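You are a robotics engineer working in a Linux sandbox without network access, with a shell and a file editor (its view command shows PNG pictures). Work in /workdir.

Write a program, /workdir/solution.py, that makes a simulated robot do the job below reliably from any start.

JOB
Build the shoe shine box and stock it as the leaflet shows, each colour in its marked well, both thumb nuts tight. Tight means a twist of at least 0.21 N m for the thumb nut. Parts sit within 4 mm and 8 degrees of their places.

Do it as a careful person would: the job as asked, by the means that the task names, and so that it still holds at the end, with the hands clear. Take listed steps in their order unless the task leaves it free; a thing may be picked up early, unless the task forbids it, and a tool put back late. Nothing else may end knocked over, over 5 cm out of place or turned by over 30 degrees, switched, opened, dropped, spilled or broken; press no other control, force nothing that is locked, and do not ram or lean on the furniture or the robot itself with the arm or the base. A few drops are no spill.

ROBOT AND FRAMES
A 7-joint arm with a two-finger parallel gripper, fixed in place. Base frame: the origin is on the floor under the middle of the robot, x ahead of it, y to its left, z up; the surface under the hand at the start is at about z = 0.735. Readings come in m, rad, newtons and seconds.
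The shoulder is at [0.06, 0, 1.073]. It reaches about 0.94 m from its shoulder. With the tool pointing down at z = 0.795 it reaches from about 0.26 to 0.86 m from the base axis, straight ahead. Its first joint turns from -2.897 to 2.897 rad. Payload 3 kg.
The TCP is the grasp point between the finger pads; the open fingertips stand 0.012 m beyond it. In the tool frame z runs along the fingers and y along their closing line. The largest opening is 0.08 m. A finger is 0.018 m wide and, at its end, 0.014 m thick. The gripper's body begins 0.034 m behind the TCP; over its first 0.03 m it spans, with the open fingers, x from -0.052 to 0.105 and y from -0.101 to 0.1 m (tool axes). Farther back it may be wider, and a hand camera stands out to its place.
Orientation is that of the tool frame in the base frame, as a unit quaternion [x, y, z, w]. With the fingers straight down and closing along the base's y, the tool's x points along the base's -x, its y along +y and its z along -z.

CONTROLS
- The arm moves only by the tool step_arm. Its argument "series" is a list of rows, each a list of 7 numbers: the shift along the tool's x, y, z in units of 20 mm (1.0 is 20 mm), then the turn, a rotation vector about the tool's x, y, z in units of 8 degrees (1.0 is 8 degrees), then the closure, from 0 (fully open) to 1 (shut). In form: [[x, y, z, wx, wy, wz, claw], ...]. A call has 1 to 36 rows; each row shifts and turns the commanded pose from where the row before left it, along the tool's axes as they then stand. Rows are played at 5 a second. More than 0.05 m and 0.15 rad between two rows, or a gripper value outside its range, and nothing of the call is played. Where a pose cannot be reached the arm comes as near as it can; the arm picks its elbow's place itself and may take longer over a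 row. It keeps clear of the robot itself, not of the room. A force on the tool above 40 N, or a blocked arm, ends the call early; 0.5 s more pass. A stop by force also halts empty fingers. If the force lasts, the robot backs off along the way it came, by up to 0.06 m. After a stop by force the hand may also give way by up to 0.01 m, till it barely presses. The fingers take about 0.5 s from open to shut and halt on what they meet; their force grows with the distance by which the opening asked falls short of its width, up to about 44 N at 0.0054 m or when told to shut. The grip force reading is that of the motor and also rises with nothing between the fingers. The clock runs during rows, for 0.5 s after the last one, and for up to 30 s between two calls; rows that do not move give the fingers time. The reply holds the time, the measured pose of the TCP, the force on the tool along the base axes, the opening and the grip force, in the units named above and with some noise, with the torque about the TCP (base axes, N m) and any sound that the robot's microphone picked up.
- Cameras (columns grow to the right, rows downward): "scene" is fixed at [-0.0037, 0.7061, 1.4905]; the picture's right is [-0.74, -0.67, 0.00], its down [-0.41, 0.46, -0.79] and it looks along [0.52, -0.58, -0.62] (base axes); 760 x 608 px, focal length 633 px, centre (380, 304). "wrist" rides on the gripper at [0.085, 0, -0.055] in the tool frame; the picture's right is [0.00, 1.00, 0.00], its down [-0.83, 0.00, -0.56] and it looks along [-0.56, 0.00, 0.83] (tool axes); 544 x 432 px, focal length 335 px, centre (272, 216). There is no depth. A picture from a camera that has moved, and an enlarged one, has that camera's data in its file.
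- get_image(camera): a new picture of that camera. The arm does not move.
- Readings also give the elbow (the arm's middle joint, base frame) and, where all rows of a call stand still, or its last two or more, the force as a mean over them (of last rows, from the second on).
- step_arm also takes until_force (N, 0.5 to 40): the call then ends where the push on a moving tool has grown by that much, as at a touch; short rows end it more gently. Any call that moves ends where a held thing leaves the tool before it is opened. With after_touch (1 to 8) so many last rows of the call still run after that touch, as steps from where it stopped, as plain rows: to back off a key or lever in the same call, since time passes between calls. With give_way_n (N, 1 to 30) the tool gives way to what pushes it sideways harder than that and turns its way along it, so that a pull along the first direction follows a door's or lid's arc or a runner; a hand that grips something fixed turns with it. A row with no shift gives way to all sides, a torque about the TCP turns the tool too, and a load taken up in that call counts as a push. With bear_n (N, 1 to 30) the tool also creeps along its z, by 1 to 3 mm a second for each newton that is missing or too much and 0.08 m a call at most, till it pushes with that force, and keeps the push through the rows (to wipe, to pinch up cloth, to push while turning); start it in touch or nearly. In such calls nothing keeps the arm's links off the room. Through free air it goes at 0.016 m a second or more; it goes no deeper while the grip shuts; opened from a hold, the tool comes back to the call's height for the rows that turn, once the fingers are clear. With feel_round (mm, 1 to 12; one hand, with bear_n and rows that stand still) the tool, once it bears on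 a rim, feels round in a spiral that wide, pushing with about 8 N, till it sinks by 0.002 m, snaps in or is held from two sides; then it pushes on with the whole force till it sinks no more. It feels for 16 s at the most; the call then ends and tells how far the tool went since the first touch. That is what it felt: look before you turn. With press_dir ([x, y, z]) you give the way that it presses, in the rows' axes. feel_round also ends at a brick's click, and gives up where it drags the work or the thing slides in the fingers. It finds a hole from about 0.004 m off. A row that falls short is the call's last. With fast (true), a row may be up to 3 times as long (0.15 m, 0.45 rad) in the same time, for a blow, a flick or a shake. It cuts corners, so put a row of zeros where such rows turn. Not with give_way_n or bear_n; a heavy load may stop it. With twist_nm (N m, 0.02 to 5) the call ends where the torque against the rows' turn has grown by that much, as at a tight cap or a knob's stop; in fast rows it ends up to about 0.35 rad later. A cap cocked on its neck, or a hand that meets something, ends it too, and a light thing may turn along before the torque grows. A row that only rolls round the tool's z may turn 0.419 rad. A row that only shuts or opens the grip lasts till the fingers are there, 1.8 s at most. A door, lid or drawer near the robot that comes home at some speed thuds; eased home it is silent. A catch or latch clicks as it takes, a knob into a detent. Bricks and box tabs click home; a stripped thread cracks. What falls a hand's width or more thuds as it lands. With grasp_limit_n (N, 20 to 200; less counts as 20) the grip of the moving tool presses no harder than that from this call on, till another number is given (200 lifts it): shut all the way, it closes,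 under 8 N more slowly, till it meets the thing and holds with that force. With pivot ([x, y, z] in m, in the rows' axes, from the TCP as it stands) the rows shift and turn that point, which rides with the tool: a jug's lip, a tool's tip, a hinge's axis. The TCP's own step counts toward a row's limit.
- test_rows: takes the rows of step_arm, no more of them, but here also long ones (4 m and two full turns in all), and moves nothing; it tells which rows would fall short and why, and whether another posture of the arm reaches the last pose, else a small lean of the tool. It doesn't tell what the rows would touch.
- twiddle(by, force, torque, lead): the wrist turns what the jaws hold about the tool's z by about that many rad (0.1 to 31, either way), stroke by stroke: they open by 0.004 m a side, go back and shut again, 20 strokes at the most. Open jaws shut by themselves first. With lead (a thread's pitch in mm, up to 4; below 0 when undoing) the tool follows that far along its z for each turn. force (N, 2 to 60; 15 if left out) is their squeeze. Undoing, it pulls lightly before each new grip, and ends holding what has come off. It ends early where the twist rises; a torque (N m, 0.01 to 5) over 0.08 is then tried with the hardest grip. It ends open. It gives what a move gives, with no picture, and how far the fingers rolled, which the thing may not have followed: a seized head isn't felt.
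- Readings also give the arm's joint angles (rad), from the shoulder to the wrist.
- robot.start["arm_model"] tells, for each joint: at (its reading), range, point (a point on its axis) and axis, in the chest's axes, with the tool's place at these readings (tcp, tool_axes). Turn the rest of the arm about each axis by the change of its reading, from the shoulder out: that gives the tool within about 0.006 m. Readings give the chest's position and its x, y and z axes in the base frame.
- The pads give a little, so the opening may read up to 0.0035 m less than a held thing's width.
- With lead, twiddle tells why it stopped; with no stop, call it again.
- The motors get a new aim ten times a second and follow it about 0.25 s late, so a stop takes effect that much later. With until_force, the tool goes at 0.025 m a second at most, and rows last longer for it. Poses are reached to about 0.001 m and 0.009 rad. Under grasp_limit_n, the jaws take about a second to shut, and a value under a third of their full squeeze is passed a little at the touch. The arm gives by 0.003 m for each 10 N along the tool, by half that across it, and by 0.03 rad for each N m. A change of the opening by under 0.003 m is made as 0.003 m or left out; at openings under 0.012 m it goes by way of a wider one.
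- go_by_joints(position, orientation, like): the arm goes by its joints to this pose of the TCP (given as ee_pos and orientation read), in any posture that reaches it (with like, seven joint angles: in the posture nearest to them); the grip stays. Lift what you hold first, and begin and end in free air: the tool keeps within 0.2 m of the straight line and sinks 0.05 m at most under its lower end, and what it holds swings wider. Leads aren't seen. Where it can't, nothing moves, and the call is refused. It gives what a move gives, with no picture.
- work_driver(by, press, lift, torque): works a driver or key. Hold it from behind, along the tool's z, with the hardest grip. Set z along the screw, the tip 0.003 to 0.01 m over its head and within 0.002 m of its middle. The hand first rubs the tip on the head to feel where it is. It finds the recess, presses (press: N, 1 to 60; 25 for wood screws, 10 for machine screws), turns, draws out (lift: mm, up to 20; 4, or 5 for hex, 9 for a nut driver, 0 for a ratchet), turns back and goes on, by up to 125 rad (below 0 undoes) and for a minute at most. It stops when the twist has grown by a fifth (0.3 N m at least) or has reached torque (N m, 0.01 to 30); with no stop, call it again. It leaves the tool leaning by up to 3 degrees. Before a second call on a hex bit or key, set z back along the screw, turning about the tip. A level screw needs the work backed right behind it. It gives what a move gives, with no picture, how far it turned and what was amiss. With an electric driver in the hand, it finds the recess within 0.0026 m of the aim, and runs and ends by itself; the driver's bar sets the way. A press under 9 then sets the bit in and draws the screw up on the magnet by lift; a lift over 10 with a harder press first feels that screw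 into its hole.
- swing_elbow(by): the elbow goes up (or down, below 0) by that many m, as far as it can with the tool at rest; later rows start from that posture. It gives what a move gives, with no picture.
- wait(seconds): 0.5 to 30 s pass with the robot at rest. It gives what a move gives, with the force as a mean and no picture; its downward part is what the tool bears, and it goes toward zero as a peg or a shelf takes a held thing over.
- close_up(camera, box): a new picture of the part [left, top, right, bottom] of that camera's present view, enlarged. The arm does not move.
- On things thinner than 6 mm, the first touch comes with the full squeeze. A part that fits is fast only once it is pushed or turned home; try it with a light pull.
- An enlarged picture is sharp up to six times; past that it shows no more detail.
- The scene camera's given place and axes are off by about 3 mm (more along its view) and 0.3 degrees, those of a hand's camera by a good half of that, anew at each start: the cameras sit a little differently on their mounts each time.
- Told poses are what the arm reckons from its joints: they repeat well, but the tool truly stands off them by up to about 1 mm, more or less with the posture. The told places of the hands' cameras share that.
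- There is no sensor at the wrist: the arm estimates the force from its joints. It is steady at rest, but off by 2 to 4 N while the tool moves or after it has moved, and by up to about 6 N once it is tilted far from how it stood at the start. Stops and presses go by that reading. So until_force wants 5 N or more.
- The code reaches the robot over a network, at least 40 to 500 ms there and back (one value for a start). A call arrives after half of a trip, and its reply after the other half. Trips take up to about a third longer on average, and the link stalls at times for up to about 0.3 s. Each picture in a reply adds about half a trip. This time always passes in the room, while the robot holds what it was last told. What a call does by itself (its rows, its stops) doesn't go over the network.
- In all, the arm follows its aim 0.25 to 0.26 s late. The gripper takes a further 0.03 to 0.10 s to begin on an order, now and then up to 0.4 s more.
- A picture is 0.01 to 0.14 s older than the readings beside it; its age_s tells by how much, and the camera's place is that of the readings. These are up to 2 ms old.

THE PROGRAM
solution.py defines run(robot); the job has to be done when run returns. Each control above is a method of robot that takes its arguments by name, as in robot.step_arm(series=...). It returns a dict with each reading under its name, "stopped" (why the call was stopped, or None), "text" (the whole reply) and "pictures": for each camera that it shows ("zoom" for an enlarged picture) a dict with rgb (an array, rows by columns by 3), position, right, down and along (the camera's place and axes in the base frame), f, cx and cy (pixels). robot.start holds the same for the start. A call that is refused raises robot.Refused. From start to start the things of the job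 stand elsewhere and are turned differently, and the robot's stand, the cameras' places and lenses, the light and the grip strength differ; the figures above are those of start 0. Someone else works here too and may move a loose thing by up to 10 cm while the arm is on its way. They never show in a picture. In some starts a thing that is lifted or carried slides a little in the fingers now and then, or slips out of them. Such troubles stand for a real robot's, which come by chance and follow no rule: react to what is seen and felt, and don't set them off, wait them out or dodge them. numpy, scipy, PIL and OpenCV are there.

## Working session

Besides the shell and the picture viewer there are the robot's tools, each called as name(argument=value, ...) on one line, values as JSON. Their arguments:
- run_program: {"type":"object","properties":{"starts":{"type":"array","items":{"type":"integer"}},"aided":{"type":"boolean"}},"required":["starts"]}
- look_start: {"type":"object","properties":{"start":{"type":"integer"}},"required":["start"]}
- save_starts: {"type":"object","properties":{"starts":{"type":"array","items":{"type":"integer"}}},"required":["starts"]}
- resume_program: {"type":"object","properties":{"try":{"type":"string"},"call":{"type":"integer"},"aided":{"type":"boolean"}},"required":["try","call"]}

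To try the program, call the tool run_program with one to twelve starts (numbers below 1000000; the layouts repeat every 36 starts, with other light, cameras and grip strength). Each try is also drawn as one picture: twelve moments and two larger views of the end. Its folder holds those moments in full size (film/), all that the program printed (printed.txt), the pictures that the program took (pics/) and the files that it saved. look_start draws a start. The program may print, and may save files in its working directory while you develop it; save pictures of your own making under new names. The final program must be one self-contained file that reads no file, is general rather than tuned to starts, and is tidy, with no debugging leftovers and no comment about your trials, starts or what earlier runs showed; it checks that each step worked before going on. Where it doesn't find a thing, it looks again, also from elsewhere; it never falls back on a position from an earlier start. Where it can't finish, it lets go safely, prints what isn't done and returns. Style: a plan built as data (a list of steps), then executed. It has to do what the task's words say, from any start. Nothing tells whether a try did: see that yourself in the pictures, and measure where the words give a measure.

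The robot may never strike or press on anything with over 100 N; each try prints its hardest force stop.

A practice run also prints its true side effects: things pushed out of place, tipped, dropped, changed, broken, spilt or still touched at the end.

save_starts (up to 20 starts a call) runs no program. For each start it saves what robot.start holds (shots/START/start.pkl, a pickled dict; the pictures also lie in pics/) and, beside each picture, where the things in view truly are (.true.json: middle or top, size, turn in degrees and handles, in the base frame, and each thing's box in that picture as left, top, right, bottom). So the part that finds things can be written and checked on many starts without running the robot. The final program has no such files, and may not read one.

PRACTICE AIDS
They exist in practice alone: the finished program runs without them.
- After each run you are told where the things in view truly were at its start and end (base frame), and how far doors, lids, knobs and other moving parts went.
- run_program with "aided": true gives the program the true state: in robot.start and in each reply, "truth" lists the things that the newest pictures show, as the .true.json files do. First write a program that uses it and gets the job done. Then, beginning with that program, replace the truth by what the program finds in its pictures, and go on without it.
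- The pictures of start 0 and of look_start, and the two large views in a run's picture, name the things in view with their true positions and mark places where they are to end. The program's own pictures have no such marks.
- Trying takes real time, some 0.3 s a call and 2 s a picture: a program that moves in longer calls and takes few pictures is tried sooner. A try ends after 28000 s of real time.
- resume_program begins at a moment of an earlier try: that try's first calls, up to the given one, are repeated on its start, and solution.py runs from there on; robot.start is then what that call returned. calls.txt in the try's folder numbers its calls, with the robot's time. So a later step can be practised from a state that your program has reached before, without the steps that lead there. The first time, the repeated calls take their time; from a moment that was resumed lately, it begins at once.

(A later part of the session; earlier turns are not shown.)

```bash
cd /workdir; wc -l src/*.py dev/*; ls runs | tail -20
```

```text
   127 src/a_head.py
   169 src/b_shapes.py
   144 src/c_arm.py
   153 src/d_sight.py
   177 src/e_search.py
   184 src/f_things.py
   223 src/g_plan.py
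   331 src/h_scene.py
   417 src/i_work.py
    50 src/y_job.py
     5 src/z_run.py
    68 dev/Pbase.pkl
     1 dev/both.sh
     4 dev/build.sh
    21 dev/e1.py
    24 dev/e2.py
    31 dev/e3.py
    41 dev/e4.py
    17 dev/hand.py
   150 dev/harness.py
    46 dev/kit.py
    20 dev/label.py
    47 dev/labels.pkl
    59 dev/lib.py
    26 dev/mbase.py
    32 dev/mbase2.py
    78 dev/meas.py
    42 dev/mparts.py
    38 dev/mrack.py
    23 dev/pfit.py
    16 dev/qstat.py
    11 dev/see.py
    25 dev/tfind.py
    24 dev/tload.py
     2 dev/tr.sh
    11 dev/viz.py
    15 dev/x1.py
    25 dev/x2.py
  2877 total
027_start20
027_start25
027_start3
027_start50
027_start61
027_start7
028_start3
029_start3
030_start10
030_start13
030_start15
030_start3
031_start36
031_start38
031_start41
031_start43
031_start44
031_start45
031_start52
031_start53
```

```bash
cd /workdir; cat src/a_head.py src/b_shapes.py src/c_arm.py
```

```text
"""Builds and stocks the shoe shine box in the order of its leaflet.

Every thing is a known shape whose pose is fitted to the hand camera's pictures. Grasps are chosen by sampling
and checked for reach and clearance; a part is aligned by eye just above its place and then set down by touch.
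Lengths are in metres, angles in radians, poses are 4 x 4 matrices in the base frame.
"""
import itertools
from collections import Counter, namedtuple
from dataclasses import dataclass, field

import cv2
import numpy as np
from scipy.optimize import linear_sum_assignment
from scipy.spatial import ConvexHull
from scipy.spatial.transform import Rotation

MM = 0.001
DEG = np.pi / 180
TABLE = 0.735
OPEN = 0.08
X, Y, Z = np.eye(3)


class Trouble(Exception):
    """A step did not go as meant; it may be tried again."""


# ---------------------------------------------------------------------------------------------- geometry

def unit(v):
    return v / np.maximum(np.linalg.norm(v, axis=-1, keepdims=True), 1e-12)


def turn(vector):
    """Rotation matrices of rotation vectors."""
    vector = np.asarray(vector, float)
    return Rotation.from_rotvec(vector.reshape(-1, 3)).as_matrix().reshape(vector.shape[:-1] + (3, 3))


def turn_vector(R):
    return Rotation.from_matrix(R.reshape(-1, 3, 3)).as_rotvec().reshape(R.shape[:-2] + (3,))


def pose(p=(0, 0, 0), R=np.eye(3)):
    p, R = np.asarray(p, float), np.asarray(R, float)
    T = np.zeros(np.broadcast_shapes(p.shape[:-1], R.shape[:-2]) + (4, 4))
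    T[..., :3, :3], T[..., :3, 3], T[..., 3, 3] = R, p, 1
    return T


def spin(angle, axis=Z):
    return pose(R=turn(np.multiply.outer(angle, axis)))


def flat(x, y, yaw, z=TABLE):
    return pose(np.stack(np.broadcast_arrays(x, y, z), -1)) @ spin(yaw)


def inverse(T):
    R = np.swapaxes(T[..., :3, :3], -1, -2)
    return pose(-(R @ T[..., :3, 3:])[..., 0], R)


def carry(T, points):
    """Points (n, 3) of a frame, expressed in the frame's parent."""
    return points @ np.swapaxes(T[..., :3, :3], -1, -2) + T[..., None, :3, 3]


def place(T, point):
    return T[..., :3, :3] @ np.asarray(point, float) + T[..., :3, 3]


def shifted(T, by):
    return pose(by) @ T


def nudged(T, step):
    """The pose moved by a shift and a rotation vector, both in its own axes."""
    return T @ pose(step[..., :3], turn(step[..., 3:]))


def between(A, B, share):
    share = np.asarray(share, float)[..., None]
    return pose(A[:3, 3] + share * (B[:3, 3] - A[:3, 3]), A[:3, :3] @ turn(share * turn_vector(A[:3, :3].T @ B[:3, :3])))


def gap_between(A, B):
    """Distance and angle from one pose to another."""
    return np.linalg.norm(A[:3, 3] - B[:3, 3]), np.linalg.norm(turn_vector(A[:3, :3].T @ B[:3, :3]))


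def steps_between(A, B, stride):
    """Poses from A on to B, at most stride and 0.12 rad apart."""
    distance, angle = gap_between(A, B)
    count = int(np.ceil(max(distance / stride, angle / 0.12, 1)))
    return between(A, B, np.arange(1, count + 1) / count)


def heading(v):
    return np.arctan2(v[..., 1], v[..., 0])


def level(angle):
    return np.stack([np.cos(angle), np.sin(angle), np.zeros_like(angle)], -1)


def angle_between(a, b):
    return np.arccos(np.clip((unit(a) * unit(b)).sum(-1), -1, 1))


def tip_onto(a, b):
    """The smallest rotation that takes direction a to direction b."""
    return turn(unit(np.cross(a, b) + 1e-9 * Y) * angle_between(a, b)[..., None])


def grid(*axes):
    return [a.ravel() for a in np.meshgrid(*axes, indexing="ij")]


def around(count):
    return np.arange(count) * 2 * np.pi / count


def tool_axes(yaw, lean=0.0):
    """Fingers down, the camera looking towards yaw, the fingertips swung that way by lean."""
    return turn(np.multiply.outer(yaw, Z)) @ turn(np.multiply.outer(np.pi - lean, Y))



# ---------------------------------------------------------------------------------------------- shapes

def box(xs, ys, zs):
    return np.stack(grid(xs, ys, zs), 1).astype(float)


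def ring(radius, z, x=0, y=0, count=24):
    return radius * level(around(count)) + (x, y, z)


def lathe(profile, x=0, y=0):
    """The pieces of a turned body, from its (radius, height) pairs."""
    return [np.concatenate([ring(*low, x, y), ring(*high, x, y)]) for low, high in zip(profile, profile[1:]) if high[1] > low[1]]


def slab(outline, zs):
    """A level plate from one half of its outline."""
    return np.concatenate([box((x,), (-y, y), zs) for x, y in outline])


def mirrored(corners, xs=(1, -1), ys=(1, -1)):
    return [corners * (x, y, 1) for x in xs for y in ys]


class Shape:
    """A rigid thing, given in millimetres as convex pieces.

    The edges of its blocks, the outline of its turned profile, its circles (radius, z, x, y) and its printed
    circles show in pictures; plain pieces only take up room.
    """

    def __init__(self, blocks=(), profile=(), circles=(), printed=(), plain=(), spacing=5):
        self.profile = np.array(profile, float).reshape(-1, 2) * MM
        self.spacing = spacing * MM
        hulls = [ConvexHull(corners * MM) for corners in [*blocks, *lathe(profile), *plain]]
        self.planes = [np.unique(np.round(hull.equations, 7) + 0.0, axis=0) for hull in hulls]
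        self.bounds = np.array([(hull.min_bound, hull.max_bound) for hull in hulls])
        self.low, self.high = self.bounds[:, 0].min(0), self.bounds[:, 1].max(0)
        self.middle = (self.low + self.high) / 2
        self.corners = np.concatenate([hull.points for hull in hulls])
        creases = [crease for hull, planes in zip(hulls[:len(blocks)], self.planes) for crease in self._creases(hull, planes)]
        self.rims = np.concatenate([np.zeros((0, 3, 3)), *creases, *self._turned_rims()])
        lines = [np.column_stack([c[:, 0], unit(np.cross(c[:, 1], c[:, 2])), np.zeros(len(c))]) for c in creases]
        for circle in [*profile, *circles, *printed]:
            points = ring(*circle, count=max(10, int(7 * circle[0] / spacing)) + 8 * bool(profile)) * MM
            lines.append(np.column_stack([points, unit(np.cross(Z, points - points.mean(0))), [circle in printed] * len(points)]))
        self.lines = np.concatenate([np.zeros((0, 7)), *lines])
        self.skin, self.normals = self._skin(hulls)

    def _line(self, a, b):
        count = max(2, int(np.linalg.norm(b - a) / self.spacing))
        return a + (b - a) * ((np.arange(count) + 0.8) / (count + 0.6))[:, None]

    def _creases(self, hull, planes):
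        """For each edge of a block, points on it with the normals of the two faces that meet there."""
        on = (np.abs(hull.points @ planes[:, :3].T + planes[:, 3]) < 0.01 * MM).astype(int)
        for i, j in np.argwhere(np.triu(on @ on.T, 1) >= 2):
            faces = planes[on[i] * on[j] > 0][:2, :3]
            yield np.array([(point, *faces) for point in self._line(hull.points[i], hull.points[j])])

    def _turned_rims(self):
        """The same for the turned profile, taken as a body of twenty facets."""
        corners = np.array([(r, 0, z) for r, z in self.profile])
        if len(corners) == 0:
            return
        normals = np.array([-Z, *unit(np.cross(Y, np.diff(corners, axis=0))), Z])
        rims = [(corner, below, above) for corner, below, above in zip(corners, normals, normals[1:]) if np.cross(above, below)[1] > 0]
        for a, b, normal in zip(corners, corners[1:], normals[1:]):
            if b[2] > a[2]:
                rims += [(point, *turn(np.outer([-9 * DEG, 9 * DEG], Z)) @ normal) for point in self._line(a, b)]
        yield from carry(spin(around(20)), np.reshape(rims, (-1, 3))).reshape(20, -1, 3, 3)

    def _skin(self, hulls):
        """Points spread over the outer surface, with their normals."""
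        rows = []
        for hull in hulls:
            for corners, plane in zip(hull.points[hull.simplices], hull.equations):
                count = int(np.ptp(corners, axis=0).max() / self.spacing * 2) + 2
                a, b = grid(*[np.linspace(0, 1, count)] * 2)
                points = np.stack([a, b, 1 - a - b], 1)[a + b < 1.001] @ corners
                rows.append(np.hstack([points, np.tile(plane[:3], (len(points), 1))]))
        rows = np.concatenate(rows)
        rows = rows[self.distance(rows[:, :3] + 0.3 * MM * rows[:, 3:]) > 0.1 * MM]
        rows = rows[np.argsort(-np.linalg.norm(rows[:, :3] - self.middle, axis=1), kind="stable")]
        cells = np.round(np.hstack([(rows[:, :3] - self.middle) / self.spacing, rows[:, 3:] * 0.75]))
        rows = rows[np.unique(cells, axis=0, return_index=True)[1]]
        return rows[:, :3], rows[:, 3:]

    def distance(self, points, within=0.02):
        """How far points lie outside, never overestimated and capped at within."""
        distance = np.full(len(points), within)
        near = np.flatnonzero(((points > self.low - within) & (points < self.high + within)).all(1))
        for planes, (low, high) in zip(self.planes, self.bounds):
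            close = near[((points[near] > low - within) & (points[near] < high + within)).all(1)]
            distance[close] = np.minimum(distance[close], (points[close] @ planes[:, :3].T + planes[:, 3]).max(1))
        return distance

    def hides(self, eye, points, margin=-0.3 * MM):
        """Which points the shape, grown by margin, hides from the eye."""
        hidden = np.zeros(len(points), bool)
        for planes in self.planes:
            slope = (points - eye) @ planes[:, :3].T
            crossing = (margin - planes[:, :3] @ eye - planes[:, 3]) / np.where(slope == 0, 1e-12, slope)
            enters, leaves = np.where(slope < 0, crossing, 0).max(1), np.where(slope < 0, 1, crossing).min(1)
            hidden |= np.maximum(enters, 0) < np.minimum(leaves, 1)
        return hidden

    def edges(self, eye):
        """Points on the edges that the eye sees, the edges' directions, and which are printed lines."""
        lines = [self.lines]
        for (r0, z0), (r1, z1) in zip(self.profile, self.profile[1:]):
            cosine = (r0 + (r1 - r0) * (eye[2] - z0) / (z1 - z0)) / np.hypot(*eye[:2]) if z1 > z0 else 1
            for side in (1, -1) if abs(cosine) < 1 else ():
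                out = level(heading(eye) + side * np.arccos(cosine))
                a, b = r0 * out + z0 * Z, r1 * out + z1 * Z
                lines.append([(*point, *unit(b - a), 0) for point in self._line(a, b)])
        lines = np.concatenate(lines)
        lines = lines[~self.hides(eye, lines[:, :3], -0.15 * MM)]
        return lines[:, :3], lines[:, 3:6], lines[:, 6] > 0


TIN_WELLS = [(88, 0), (38, 36), (38, -36)]
BOTTLE_WELLS = [(-88, 34), (-88, -34)]
DAUBER_WELLS = [(-38, 0), (-38, 42), (-38, -42)]
STUDS = [(-122, 0), (122, 0)]
POST = [((133.4, 140.45), (63.3, 70.35)), ((133.4, 157), (79.8, 87)), ((149.85, 157), (63.3, 87)), ((140.45, 152), (70.2, 82))]

BASE = Shape(
    blocks=[box((-160, 160), (-90, 90), (0, 13)), box((-112, -14), (-62, 62), (13, 30)), box((9, 115), (-63, 63), (13, 35.7)),
            *[piece for xs, ys in POST for piece in mirrored(box(xs, ys, (13, 67.8)))]],
    circles=[*[(22.85, 35.7, *well) for well in TIN_WELLS], *[(15.7, 30, *well) for well in BOTTLE_WELLS],
             *[(7.63, 30, *well) for well in DAUBER_WELLS], *[(4, 30.3, x + 26, y) for x, y in BOTTLE_WELLS],
             *[(4, 30.3, x + 16, y) for x, y in DAUBER_WELLS]],
    plain=[*[piece for stud in STUDS for piece in lathe([(5, 13), (5, 167)], *stud)],
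           *mirrored(box((140.8, 156.6), (70.6, 86.6), (13, 68.2)))], spacing=6)
TIN = Shape(profile=[(21.9, 1.2), (22, 10.9), (21.9, 20.4)], printed=[(17.8, 21)], plain=lathe([(20.5, 0), (20.5, 21)]), spacing=3.5)
LID = Shape(profile=[(22, 10.9), (21.8, 20.7)], spacing=4)
BOTTLE = Shape(profile=[(15, 2), (15, 62), (8.8, 70.5), (10.4, 74), (10.4, 91.5)], plain=lathe([(13, 0), (14, 2)]), spacing=3.5)
DAUBER = Shape(profile=[(6.9, 1.5), (6.9, 50), (12, 57.8), (12, 72.4), (9.8, 72.4), (10.5, 87.5)], plain=lathe([(5.5, 0), (6, 2)]),
               spacing=3.5)
BRUSH = Shape(profile=[(12, 60), (12, 72.4), (10.5, 87.5)], spacing=4)
NUT = Shape(profile=[(9, 0), (9, 4.9), (14.7, 4.9), (14.7, 16)], circles=[(4.3, 16), (4.3, 0)], spacing=3)
SIDE = Shape(blocks=[box((-139, 139), (-4, 4), (0, 52)), *mirrored(box((4.7, 11.4), (4, 10), (0, 52)), ys=[1])])
DIVIDER = Shape(blocks=[box((-70, 70), (-4, 4), (0, 52))])
END = Shape(blocks=[np.concatenate([box((-68.5, 68.5), (-4, 4), (0, 56)), box((-30, 30), (-4, 4), (125,))])])
SOLE_PLATES = [slab([(-82.3, 4), (-78.5, 12), (-71, 20), (-44.7, 20)], (12, 17.3)),
               slab([(-20, 15), (35, 24.3), (72, 17), (81, 10), (86, 3)], (12, 17))]
SOLE = Shape(blocks=[np.concatenate(SOLE_PLATES)])
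REST = Shape(blocks=[box((-155, 155), (-27, 27), (0, 12)), *SOLE_PLATES], circles=[(4.85, 12, *stud) for stud in STUDS], spacing=3.5)

# The rack's frame is that of the foot rest in it. A slot is its panel, its middle and how far from that its two pairs of jaws stand.
SLOTS = [(SIDE, 0, -103, 110), (SIDE, 0, -148, 110), (DIVIDER, 0, -60, 50), (END, 79, 58, 45), (END, -79, 58, 45)]
RACK = Shape(blocks=[box((-160, 160), (-170, 80), (-18, -10))], spacing=8,
             plain=[jaw + (x, y, 0) for _, x, y, out in SLOTS for jaw in mirrored(box((out - 11.5, out + 11.5), (5, 10.5), (-10, 4)))])
TRAY = Shape(blocks=[box((-125, 125), (-160, 160), (0, 8)), box((-95, 95), (28, 62), (8, 24.5))],
             circles=[(8, 24.5, x, 45) for x in (-70, 0, 70)], spacing=8)
LEAFLET = Shape(blocks=[np.concatenate([box((-210, 210), (0, 1), (4,)), box((-210, 210), (147, 148), (260,))])],
                plain=[np.concatenate([box((-210, 210), (2, 175), (0,)), box((-210, 210), (149,), (258,))])], spacing=25)
LEAFLET_FOOT = Shape(blocks=[np.concatenate([box((-210, 210), (0, 1), (4,)), box((-210, 210), (55, 56), (100,))])], spacing=10)

FINGER = Shape(plain=[box((-9, 9), (0, 14), (-7, 12)),
                      np.concatenate([box((-9, 9), (1, 15), (-7,)), box((-10.5, 10.5), (2, 27), (-25, -34))])], spacing=5)
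PALM = Shape(plain=[np.concatenate([box((-19, 19), (-101, 101), (-34,)), box((-26, 26), (-102, 102), (-60, -112)),
                                    box((-31.6, 31.6), (-40, 40), (-100, -112))]),
                    box((-53, -29), (-16, 16), (-83, -46))], spacing=11)
CAMERA = Shape(plain=[box((73, 108), (-13, 13), (-83, -49)),
                      np.concatenate([box((25, 35), (-5, 5), (-99, -89)), box((75, 85), (-5, 5), (-77, -67))])], spacing=11)

# ---------------------------------------------------------------------------------------------- the arm

class Chain:
    """Kinematics of the arm, for many postures at once."""

    REST = np.array([0, 0, 0, 2.2, 0, 1.0, 0])

    def __init__(self, model, chest):
        self.at, self.axes = np.array(model["at"]), unit(np.array(model["axis"]))
        self.points = np.array(model["point"]) + chest
        self.low, self.high = np.array(model["range"]).T
        self.tool = pose(np.array(model["tcp"]) + chest, Rotation.from_matrix(np.transpose(model["tool_axes"])).as_matrix())
        self.shoulder = self.points[0]
        self.cross = np.cross(np.eye(3), self.axes[:, None])

    def forward(self, q):
        """Tool poses, and each joint's point and axis."""
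        R, p = np.tile(np.eye(3), (len(q), 1, 1)), np.zeros((len(q), 3))
        points, axes = [], []
        for K, point, axis, angle in zip(self.cross, self.points, self.axes, (q - self.at).T[..., None, None]):
            points.append(R @ point + p)
            axes.append(R @ axis)
            R = R @ (np.eye(3) + np.sin(angle) * K + (1 - np.cos(angle)) * (K @ K))
            p = points[-1] - R @ point
        return pose(p, R) @ self.tool, np.stack(points, 1), np.stack(axes, 1)

    def solve(self, goals, q, rounds=25, relax=0.0):
        """Postures near q that reach the goals, and which of them do. Relax keeps the joints off their stops."""
        q = np.array(np.broadcast_to(q, (len(goals), 7)))
        for left in range(rounds, -1, -1):
            T, points, axes = self.forward(q)
            spins = 0.3 * turn_vector(goals[:, :3, :3] @ np.swapaxes(T[:, :3, :3], 1, 2))
            error = np.concatenate([goals[:, :3, 3] - T[:, :3, 3], spins], 1)
            if left == 0:
                return q, np.linalg.norm(error, axis=1) < 0.5 * MM
            J = np.concatenate([np.cross(axes, T[:, None, :3, 3] - points), 0.3 * axes], 2)
            pull = np.maximum(self.low + 0.5 - q, 0) - np.maximum(q - self.high + 0.5, 0)
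            pull[:, 2] -= 0.3 * q[:, 2]
            pull *= relax * (left > 5)
            rest = error - np.einsum("nij,ni->nj", J, pull)
            step = pull + (J @ np.linalg.solve(np.swapaxes(J, 1, 2) @ J + 2e-4 * np.eye(6), rest[..., None]))[..., 0]
            q = np.clip(q + step / np.maximum(1, np.abs(step).max(1, keepdims=True) / 0.4), self.low, self.high)

    def postures(self, goals):
        """An elbow-up posture for each goal, and how far its joints keep from their stops (below 0: no reach)."""
        best, room = np.zeros((len(goals), 7)), np.full(len(goals), -1.0)
        for roll in (0.0, 1.5, -1.5):
            todo = np.flatnonzero(room < 0.25)
            if len(todo) == 0:
                break
            q = np.tile(self.REST, (len(todo), 1))
            q[:, 0], q[:, 4] = heading(place(goals[todo], -0.2 * Z) - self.shoulder), roll
            off = np.swapaxes(self.forward(q)[0][:, :3, :3], 1, 2) @ goals[todo, :3, :3]
            twist = np.arctan2(off[:, 1, 0] - off[:, 0, 1], off[:, 0, 0] + off[:, 1, 1])
            middle = (self.low[6] + self.high[6]) / 2
            q[:, 6] = (twist - middle + np.pi) % (2 * np.pi) - np.pi + middle
            q, reached = self.solve(goals[todo], q, 30, relax=0.4)
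            found = np.where(reached, self.room(q), -1)
            better = found > room[todo]
            best[todo[better]], room[todo[better]] = q[better], found[better]
        return best, room

    def room(self, q):
        """The least angle left to a stop; a nearly straight elbow and a far swung one count as stops."""
        stops = np.minimum(q - self.low, self.high - q).min(-1)
        return np.minimum.reduce([stops, q[..., 3] - 0.55, 1.9 - np.abs(q[..., 2]), 1.9 - np.abs(q[..., 4]) + 0.6])


class Arm:
    """Moves the tool to poses. Rows are steps from the commanded pose, so that pose is kept beside the measured one."""

    def __init__(self, robot):
        self.robot = robot
        self.chain = Chain(robot.start["arm_model"], np.round(robot.start["chest position"], 3))
        self.claw, self.trim = 0.0, np.eye(3)
        self.note(robot.start)
        self.aim = self.tool

    def note(self, reply):
        self.reply = reply
        self.q, self.gap = np.array(reply["joint angles"]), reply["finger_gap"]
        self.force = np.array(reply.get("mean force", reply["ft_force"]))
        told = Rotation.from_quat(reply["orientation"]).as_matrix()
        finer = self.chain.forward(self.q[None])[0][0, :3, :3]
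        self.read_axes = finer if np.abs(finer - told).max() < 0.006 else told
        self.tool = pose(reply["ee_pos"], self.read_axes @ self.trim)
        return reply["stopped"]

    def retrim(self, axes):
        """Takes the tool's axes from a finer source; later readings go on from there."""
        self.trim, self.tool = self.read_axes.T @ axes, pose(self.tool[:3, 3], axes)

    def call(self, control, **arguments):
        try:
            return self.note(getattr(self.robot, control)(**arguments))
        except self.robot.Refused as refusal:
            raise Trouble(f"{control} was refused: {refusal}") from None

    def follow(self, poses, **options):
        """Plays one row for each pose; returns why it stopped early, if it did."""
        for first in range(0, len(poses), 36):
            rows = []
            for T in poses[first:first + 36]:
                step = inverse(self.aim) @ T
                rows.append([*(step[:3, 3] / 0.02).tolist(), *(turn_vector(step[:3, :3]) / (8 * DEG)).tolist(), self.claw])
                self.aim = T
            try:
                stopped = self.call("step_arm", series=rows, **options)
            finally:
                distance, angle = gap_between(self.aim, self.tool)
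                if distance > 2.5 * MM or angle > 0.02:
                    self.aim = self.tool
            if stopped:
                self.aim = self.tool
                return stopped
        return None

    def move(self, goal, stride=0.03, rest=0, **options):
        """A straight move, eased in and out where it is long."""
        way = list(steps_between(self.aim, goal, stride))
        if stride > 0.01 and gap_between(self.aim, goal)[0] > 0.015:
            way = [between(self.aim, way[0], 0.35), *way[:-1], between(goal, [self.aim, *way][-2], 0.3), goal]
        return self.follow(way + [goal] * rest, **options)

    def jump(self, q):
        """Goes to a posture by the joints, or, if that is refused, by rows along the same way."""
        way = self.chain.forward(np.linspace(self.q, q, 3 + int(np.abs(q - self.q).sum() / 0.12)))[0]
        goal = way[-1]
        try:
            stopped = self.call("go_by_joints", position=goal[:3, 3].tolist(), like=q.tolist(),
                                orientation=Rotation.from_matrix(goal[:3, :3]).as_quat().tolist())
        except Trouble:
            return self.follow([T for a, b in zip(way, way[1:]) for T in steps_between(a, b, 0.045)])
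        self.aim = self.tool if stopped or gap_between(goal, self.tool)[0] > 2.5 * MM else goal
        return stopped

    def grip(self, gap, rows=1, **options):
        self.claw = float(np.clip(1 - gap / OPEN, 0, 1))
        return self.follow([self.aim] * rows, **options)

    def pause(self, seconds=0.5):
        self.call("wait", seconds=seconds)
```

```bash
cd /workdir; cat src/d_sight.py src/e_search.py
```

```text
# ---------------------------------------------------------------------------------------------- seeing

def hand_pieces(tool, gap):
    """The hand as shapes with their poses."""
    return [(PALM, tool), *[(FINGER, tool @ spin(side) @ pose(gap / 2 * Y)) for side in (0, np.pi)]]


def camera_pose(picture):
    axes = np.transpose([picture[name] for name in ("right", "down", "along")])
    return pose(picture["position"], Rotation.from_matrix(axes).as_matrix())


class View:
    """One picture of the hand camera, which rides on the tool at the pose lens."""

    def __init__(self, picture, tool, gap, lens):
        self.rgb, self.tool, self.gap, self.pose = picture["rgb"], tool, gap, tool @ lens
        self.f, self.centre = picture["f"], np.array([picture["cx"], picture["cy"]]) - 0.5
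        self.blurs = {}

    @property
    def eye(self):
        return self.pose[:3, 3]

    def blurred(self, sigma):
        sigma = 0.7 * 1.2 ** np.round(np.log(np.clip(sigma / 0.7, 1, 4)) / np.log(1.2))
        if sigma not in self.blurs:
            self.blurs = {**dict(list(self.blurs.items())[-1:]), sigma: cv2.GaussianBlur(self.rgb.astype(np.float32), (0, 0), sigma)}
        return self.blurs[sigma]

    def project(self, points):
        lens = np.array([[self.f, 0, self.centre[0]], [0, self.f, self.centre[1]], Z]) @ inverse(self.pose)[:3]
        local = lens[:, :3].astype(points.dtype) @ points.reshape(-1, 3).T + lens[:, 3:].astype(points.dtype)
        return np.stack(local[:2] / np.maximum(local[2], MM), -1).reshape(points.shape[:-1] + (2,))

    def frames(self, pixels, border=2):
        return ((pixels > border) & (pixels < np.array(self.rgb.shape[1::-1]) - 1 - border)).all(-1)

    def shows(self, points, blockers=()):
        """Which points lie in the picture, with neither the hand nor a blocker (shape, pose) in front."""
        seen = self.frames(self.project(points))
        for margin, pieces in ((1.5 * MM, hand_pieces(self.tool, self.gap)), (0.7 * MM, blockers)):
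            for shape, T in pieces:
                seen[seen] = ~shape.hides(place(inverse(T), self.eye), carry(inverse(T), points[seen]), margin)
        return seen


def sample(image, pixels):
    """The image's values at pixels (rows, columns, 2)."""
    return cv2.remap(image, pixels.astype(np.float32), None, cv2.INTER_LINEAR, borderMode=cv2.BORDER_REPLICATE)


def sample_many(image, pixels):
    return np.concatenate([sample(image, pixels[first:first + 30000]) for first in range(0, len(pixels), 30000)])


Marks = namedtuple("Marks", "points across pixel offsets strengths")


def edge_marks(view, shape, T, blockers, reach):
    """For each visible edge point of the shape, the colour steps that the picture has within reach across the edge."""
    points, directions, printed = shape.edges(place(inverse(T), view.eye))
    points, directions = carry(T, points), directions @ T[:3, :3].T
    seen = view.shows(points, blockers) & (np.linalg.norm(np.cross(unit(points - view.eye), directions), axis=1) > 0.25)
    points, directions, printed = points[seen], directions[seen], printed[seen]
    if len(points) == 0:
        return Marks(points, points, np.zeros(0), np.zeros((0, 31)), np.zeros((0, 31)))
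    across = unit(np.cross(points - view.eye, directions))
    pixels = view.project(points)
    sideways, along = [(view.project(points + 0.1 * MM * way) - pixels) / (0.1 * MM) for way in (across, directions)]
    pixel = 1 / np.linalg.norm(sideways, axis=1)
    stride = np.maximum(reach / 16, 0.6 * pixel)[:, None]
    steps = np.arange(-18, 19)
    track = pixels[:, None] + (steps * stride)[..., None] * sideways[:, None]
    image = view.blurred(np.median(stride[:, 0] / pixel))
    colours = np.mean([sample(image, track + k * unit(along)[:, None]) for k in (-2.4, -1.2, 0, 1.2, 2.4)], 0)
    slope, ridge = colours[:, 3:-1] - colours[:, 1:-3], colours[:, 2:-2] - (colours[:, 4:] + colours[:, :-4]) / 2
    change = np.linalg.norm(np.where(printed[:, None, None], ridge, slope), axis=2)
    before, here, after = change[:, :-2], change[:, 1:-1], change[:, 2:]
    peak = (here > before) & (here >= after) & view.frames(track[:, 3:-3], 0)
    offsets = (steps[3:-3] + peak * 0.5 * (before - after) / np.minimum(before - 2 * here + after, -1e-6)) * stride
    contrast = (here / (4 + 0.06 * colours[:, 3:-3].mean(2))) ** 2
    return Marks(points, across, pixel, offsets, peak * contrast / (1 + contrast))


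def agree(marks, slopes, leeway, start, reach):
    """The step that lays the edges on their marks, held towards start by the leeway of each of its values."""
    step = np.zeros(len(leeway))
    noise = np.hypot(0.6 * marks.pixel, 0.2 * MM)
    for share in (0.5, 0.35, 0.25, 0.18, 0.12, 0.12):
        spread = np.maximum(share * reach, 1.3 * noise)
        miss = marks.offsets - (slopes @ step)[:, None]
        belief = marks.strengths * np.exp(-0.5 * (miss / spread[:, None]) ** 2)
        belief = belief ** 2 / ((belief ** 2).sum(1, keepdims=True) + 0.05)
        weighted = slopes / (spread ** 2)[:, None]
        step = np.linalg.solve(weighted.T @ (slopes * belief.sum(1)[:, None]) + np.diag(leeway ** -2.0),
                               weighted.T @ (belief * marks.offsets).sum(1) + start / leeway ** 2)
    miss = (marks.offsets - (slopes @ step)[:, None]) / (1.6 * noise[:, None])
    return step, (marks.strengths * np.exp(-0.5 * miss ** 2)).max(1)


def slopes_of(marks, T):
    """How far each edge point moves across its edge as the frame T is nudged."""
    return np.hstack([marks.across @ T[:3, :3], np.cross(marks.points - T[:3, 3], marks.across) @ T[:3, :3]])


def step_between(A, B):
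    D = inverse(A) @ B
    return np.concatenate([D[:3, 3], turn_vector(D[:3, :3])])


def joined(marks):
    return Marks(*(np.concatenate(part) for part in zip(*marks)))


Fit = namedtuple("Fit", "pose quality count")


def fit(shape, T, views, leeway, blockers=(), reaches=(5, 3, 1.5, 1.5), centre=None):
    """The pose near T at which the shape's edges lie on those in the views, and the share of them that do.

    The leeway is in millimetres and degrees, along and about the axes of the centre, a frame that is fixed to the shape.
    """
    leeway, centre = np.array(leeway) * np.repeat([MM, DEG], 3) + 1e-7, pose(shape.middle) if centre is None else centre
    first = T = T @ centre
    for reach in reaches:
        marks = joined(edge_marks(view, shape, T @ inverse(centre), blockers, reach * MM) for view in views)
        step, matches = agree(marks, slopes_of(marks, T), leeway, step_between(T, first), reach * MM)
        T = nudged(T, step)
    return Fit(T @ inverse(centre), matches.sum() / (len(matches) + 3), len(matches))


def best_fit(shape, starts, views, leeway, blockers=(), centre=None):
    """The best of the fits from many starting poses."""
    rough = sorted((fit(shape, T, views, leeway, (), (5, 3), centre) for T in starts), key=lambda f: -f.quality)
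    return max((fit(shape, f.pose, views, leeway, blockers, (3, 2, 1.5, 1), centre) for f in rough[:4]), key=lambda f: f.quality)


def calibrate(T, views, blockers):
    """Fits the base together with the camera's place on its mount; corrects the views and returns both."""
    leeway = np.array([20, 20, 0.5, 0.02, 0.02, 10, 3, 3, 3, 0.3, 0.3, 0.3]) * np.tile(np.repeat([MM, DEG], 3), 2)
    first, mount = T, pose()
    for reach in np.array([8, 5, 3, 2, 1.5, 1.5]) * MM:
        marks = [edge_marks(view, BASE, T, blockers, reach) for view in views]
        slopes = np.concatenate([np.hstack([slopes_of(m, T), -slopes_of(m, view.pose)]) for m, view in zip(marks, views)])
        start = np.concatenate([step_between(T, first), step_between(mount, pose())])
        step, matches = agree(joined(marks), slopes, leeway, start, reach)
        T, mount = nudged(T, step[:6]), nudged(mount, step[6:])
        for view in views:
            view.pose = nudged(view.pose, step[6:])
    return Fit(T, matches.mean(), len(matches)), mount


# ---------------------------------------------------------------------------------------------- searching

# Each paint is a few tones, as mean and spread of (brightness, warmth, redness) against the bare table's.
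PAINTS = {
    "wood": [((-0.03, -0.03, 0), (0.13, 0.035, 0.012)), ((-0.15, 0.03, 0), (0.16, 0.04, 0.014)),
             ((-0.35, 0.1, 0.05), (0.14, 0.04, 0.015)), ((-0.65, 0.11, 0.05), (0.17, 0.05, 0.02)),
             ((-0.5, 0.22, 0.11), (0.2, 0.07, 0.022)), ((-0.7, 0.1, 0.12), (0.2, 0.08, 0.022))],
    "black": [((-1.6, -0.25, 0.05), (0.45, 0.13, 0.035)), ((-0.8, -0.17, 0.02), (0.3, 0.09, 0.03))],
    "brown": [((-1.2, 0.25, 0.2), (0.4, 0.19, 0.047)), ((-0.4, 0, 0.13), (0.25, 0.11, 0.035))],
    "cream": [((0.1, -0.15, 0), (0.13, 0.04, 0.013)), ((-0.3, -0.08, 0), (0.22, 0.04, 0.016))],
    "white": [((0.22, -0.34, 0.03), (0.13, 0.04, 0.013)), ((-0.1, -0.29, 0.04), (0.2, 0.06, 0.015))],
    "blue": [((-0.7, -1.1, -0.03), (0.3, 0.28, 0.06))],
    "yellow": [((-0.4, 0.7, -0.22), (0.3, 0.2, 0.08))],
    "red": [((-0.8, 0.43, 0.66), (0.25, 0.13, 0.16))],
    "green": [((-0.65, -0.43, -0.57), (0.25, 0.15, 0.17))],
}


def paint_maps(view):
    """The picture's tones, and for each paint how likely (0 to 255) each pixel is to show it."""
    red, green, blue = np.moveaxis(np.log(cv2.GaussianBlur(view.rgb.astype(np.float32), (0, 0), 0.8) + 8), 2, 0)
    tones = np.stack([green, red - blue, red - 1.6 * green + 0.6 * blue], -1)
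    some = tones[::3, ::3].reshape(-1, 3)
    wood = some[(np.abs(some[:, 1] - 0.45) < 0.25) & (np.abs(some[:, 2] + 0.05) < 0.08)]
    wood = wood if len(wood) > 100 else some
    tones -= np.median(wood[wood[:, 0] >= np.percentile(wood[:, 0], 60)], 0)
    odds = {paint: sum((1 + (((tones - np.float32(mean)) / np.float32(spread)) ** 2).sum(-1) / 8) ** -5 / np.float32(np.prod(spread))
                       for mean, spread in known) for paint, known in PAINTS.items()}
    odds["wood"] *= 2
    total = sum(odds.values()) + 0.3
    return (tones / (0.25, 0.12, 0.08)).astype(np.float16), {paint: (255 * value / total).astype(np.uint8) for paint, value in odds.items()}


class Survey:
    """Several views of one stretch of table, searched for things."""

    def __init__(self, views):
        self.views = views
        self.tones, self.paints = zip(*map(paint_maps, views))
        self.clear = [self._clear(view) for view in views]
        self.random = np.random.default_rng(0)
        spots = np.array([view.eye + view.pose[:3, 2] * (TABLE - view.eye[2]) / view.pose[2, 2] for view in views])
        self.xs, self.ys = (np.arange(low - 0.35, high + 0.35, 4 * MM) for low, high in zip(spots.min(0), spots.max(0)[:2]))

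    @staticmethod
    def _clear(view):
        """1 for the pixels that no finger hides."""
        clear = np.ones(view.rgb.shape[:2], np.float32)
        for finger, T in hand_pieces(view.tool, view.gap)[1:]:
            pixels = view.project(carry(T, finger.skin + 2 * MM * finger.normals))
            cv2.fillConvexPoly(clear, cv2.convexHull(pixels.astype(np.int32)), 0)
        return cv2.copyMakeBorder(clear[1:-1, 1:-1], 1, 1, 1, 1, cv2.BORDER_CONSTANT, value=0)

    def _plane(self, height):
        return np.stack(np.broadcast_arrays(self.xs, self.ys[:, None], TABLE + height), -1).astype(np.float32)

    def _slants(self, height):
        """The edges that the views show on a level plane, as strength times (cos, sin) of twice their angle."""
        total, count = 0, 1.0
        for view, clear in zip(self.views, self.clear):
            pixels = view.project(self._plane(height))
            image = np.log(sample(cv2.GaussianBlur(view.rgb, (0, 0), 1.2), pixels).astype(np.float32) + 30)
            dx, dy = (cv2.Sobel(image, cv2.CV_32F, *way) for way in ((1, 0), (0, 1)))
            slant = np.stack([(dy * dy - dx * dx).sum(2), -2 * (dx * dy).sum(2)], -1)
            seen = cv2.erode(sample(clear, pixels), np.ones((3, 3)))[..., None]
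            total, count = total + seen * slant / (np.linalg.norm(slant, axis=2, keepdims=True) + 0.5), count + seen
        return cv2.GaussianBlur(total / count, (0, 0), 0.6)

    def by_outline(self, shape, heights=(0,), avoid=(), count=5):
        """The level poses, at one of the heights and clear of the poses to avoid, at which the level edges match best."""
        points, directions, _ = shape.edges(Z)
        lying = np.abs(directions[:, 2]) < 0.01
        points, directions, half = points[lying], directions[lying], int(np.linalg.norm(shape.high[:2]) / (4 * MM)) + 2
        tiers = np.round(points[:, 2] / (4 * MM)) * 4 * MM
        found, taken = [], sum(np.linalg.norm(self._plane(0) - T[:3, 3], axis=2) < 0.22 for T in avoid)
        for height in heights:
            fields = {tier: cv2.split(self._slants(height + tier)) for tier in np.unique(tiers) if (tiers == tier).sum() > 40}
            for yaw in around(120):
                cells = np.round(carry(spin(yaw), points)[:, :2] / (4 * MM)).astype(int) + half
                angles, score = 2 * (heading(directions) + yaw), np.float32(-1e3 * taken)
                for tier, field_pair in fields.items():
                    for slants, wanted in zip(field_pair, (np.cos(angles), np.sin(angles))):
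                        kernel = np.zeros((2 * half + 1,) * 2, np.float32)
                        kernel[cells[tiers == tier, 1], cells[tiers == tier, 0]] = wanted[tiers == tier]
                        score = score + cv2.filter2D(slants, -1, kernel, borderType=cv2.BORDER_CONSTANT)
                for _ in range(2):
                    _, best, _, (column, row) = cv2.minMaxLoc(score)
                    found.append((best, flat(self.xs[column], self.ys[row], yaw, TABLE + height)))
                    cv2.circle(score, (column, row), 15, -1e3, -1)
        scores, poses = (np.array(part) for part in zip(*found))
        return poses[leaders(carry(poses, np.array([shape.low, shape.high])), scores, 0.03, count)]

    def _likeness(self, shape, poses, images, width):
        """How clearly the paint ends at the shape's outline, looking this far to either side, for each pose."""
        scores, count = 0, 0.7
        points, first, second = np.moveaxis(self.random.permutation(shape.rims)[:250 if width > 3 * MM else None], 1, 0).astype(np.float32)
        inward, poses = min(width, 0.15 * np.median(shape.high - shape.low)), poses.astype(np.float32)
        for view, image, clear in zip(self.views, images, self.clear):
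            eyes = place(inverse(poses), view.eye).astype(np.float32)
            a, b = (eyes @ normals.T - (normals * points).sum(1) for normals in (first, second))
            which, rim = np.nonzero((a * b < 0) | (np.arange(len(points)) == 0))
            outward = unit(first[rim] * np.abs(b[which, rim, None]) + second[rim] * np.abs(a[which, rim, None]))
            at, outward = (np.einsum("nij,nj->ni", poses[which, :3, :3], v) for v in (points[rim], outward))
            pixels = view.project((at + poses[which, :3, 3])[:, None] + np.float32([[-inward], [width]]) * outward[:, None])
            values = sample_many(image, pixels)
            step, seen = values[:, 0] - values[:, 1], sample_many(clear, pixels[:, :1])[:, 0]
            contrast = np.einsum("ni,ni->n", step[:, :3], step[:, :3])
            merit = 0.45 * step[:, 3] + 0.15 * values[:, 0, 3] + 0.4 * contrast / (1 + contrast)
            total, shown, merit = (np.bincount(which, v, len(poses)) for v in (None, seen, seen * merit))
            weight = np.clip(2 * shown / total - 0.5, 0, 1)
            scores, count = scores + weight * merit / (shown + 1e-9), count + weight
        return scores / count

    def spots(self, shape, paint, count):
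        """The points in space at which the views agree on a patch of the paint."""
        width = np.median(shape.high - shape.low) / (4 * MM)
        heights = np.arange(0.012, max(shape.high[2], 0.04) + 0.005, 0.009)
        layers = []
        for height in heights:
            total, seen = 0, 1.0
            for view, paints, clear in zip(self.views, self.paints, self.clear):
                pixels = view.project(self._plane(height))
                image, shown = sample(paints[paint], pixels).astype(np.float32), sample(clear, pixels)
                patch = cv2.blur(image, (3, 3)) - cv2.blur(image, (int(1.5 * width) * 2 + 1,) * 2)
                total, seen = total + shown * np.sqrt(np.maximum(patch, 0)), seen + shown
            layers.append(total / seen)
        best, layer = np.max(layers, 0), np.argmax(layers, 0)
        spots = []
        for _ in range(count):
            column, row = cv2.minMaxLoc(best)[3]
            spots.append((self.xs[column], self.ys[row], TABLE + heights[layer[row, column]]))
            cv2.circle(best, (column, row), int(max(width, 7)), 0, -1)
        return np.array(spots)

    def by_paint(self, look, paint, spots, count, hints=()):
        """The poses near the spots or the hints (poses), low over the table, at which the look's outline suits the paint best."""
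        shape, size = look.shape, look.shape.high - look.shape.low
        images = [np.dstack([tones, (0.65 * paints[paint] + 0.35 * (255 - paints["wood"])) / 255]).astype(np.float32)
                  for tones, paints in zip(self.tones, self.paints)]
        tries = 40 + 4 * len(look.attitudes)
        poses = pose(np.repeat(spots, tries, 0), np.resize(look.attitudes, (tries * len(spots), 3, 3)))
        poses = poses @ pose(-shape.middle + self.random.uniform(-0.35, 0.35, (len(poses), 3)) * size)
        poses = np.array([*poses, *hints])
        ends = shape.middle + np.outer((-0.5, 0.5), size[2] * Z if len(shape.profile) else size * X)
        strides = np.geomspace(max(0.01, 0.13 * np.median(size)), MM, 8 + int(size.max() / 0.05))
        for stride in strides:
            lowest = (poses[:, 2, :3] @ shape.corners.T).min(1) + poses[:, 2, 3] - TABLE - shape.low[2]
            poses[:, 2, 3] += np.clip(lowest, -MM, look.highest) - lowest
            scores = self._likeness(shape, poses, images, MM + 0.45 * stride) - 2 * np.clip(lowest - 0.01, 0, 0.02)
            kept = leaders(carry(poses, ends), scores, 0.015 + 0.03 * (stride < 2 * MM), count + int(min(stride, 0.01) / MM))
            best = poses[kept], scores[kept]
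            steps = self.random.normal(size=(len(kept), 24, 6)) * stride
            steps *= np.concatenate([0.35 + np.minimum(size, 0.2) / 0.1, 1.4 * np.array(look.sway) / size.max()])
            steps[:, 0] = 0
            poses = (nudged((poses[kept] @ pose(shape.middle))[:, None], steps) @ pose(-shape.middle)).reshape(-1, 4, 4)
        return best

    def share(self, shape, T, paint):
        """How much of what the views show of the shape has the paint."""
        total, count = 0, 1e-6
        points, normals = carry(T, shape.skin), shape.normals @ T[:3, :3].T
        for view, paints, clear in zip(self.views, self.paints, self.clear):
            pixels = view.project(points)[None]
            weight = np.maximum((normals * unit(view.eye - points)).sum(1) - 0.3, 0) * sample(clear, pixels)[0]
            total, count = total + weight @ sample(paints[paint], pixels)[0] / 255, count + weight.sum()
        return total / count


def leaders(marks, scores, apart, count):
    """The indices of the best scores whose marks (points) lie apart."""
    scores, kept = scores.copy(), []
    while len(kept) < count and scores.max() > -np.inf:
        kept.append(scores.argmax())
        scores[np.linalg.norm(marks - marks[kept[-1]], axis=2).max(1) < apart] = -np.inf
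    return kept
```

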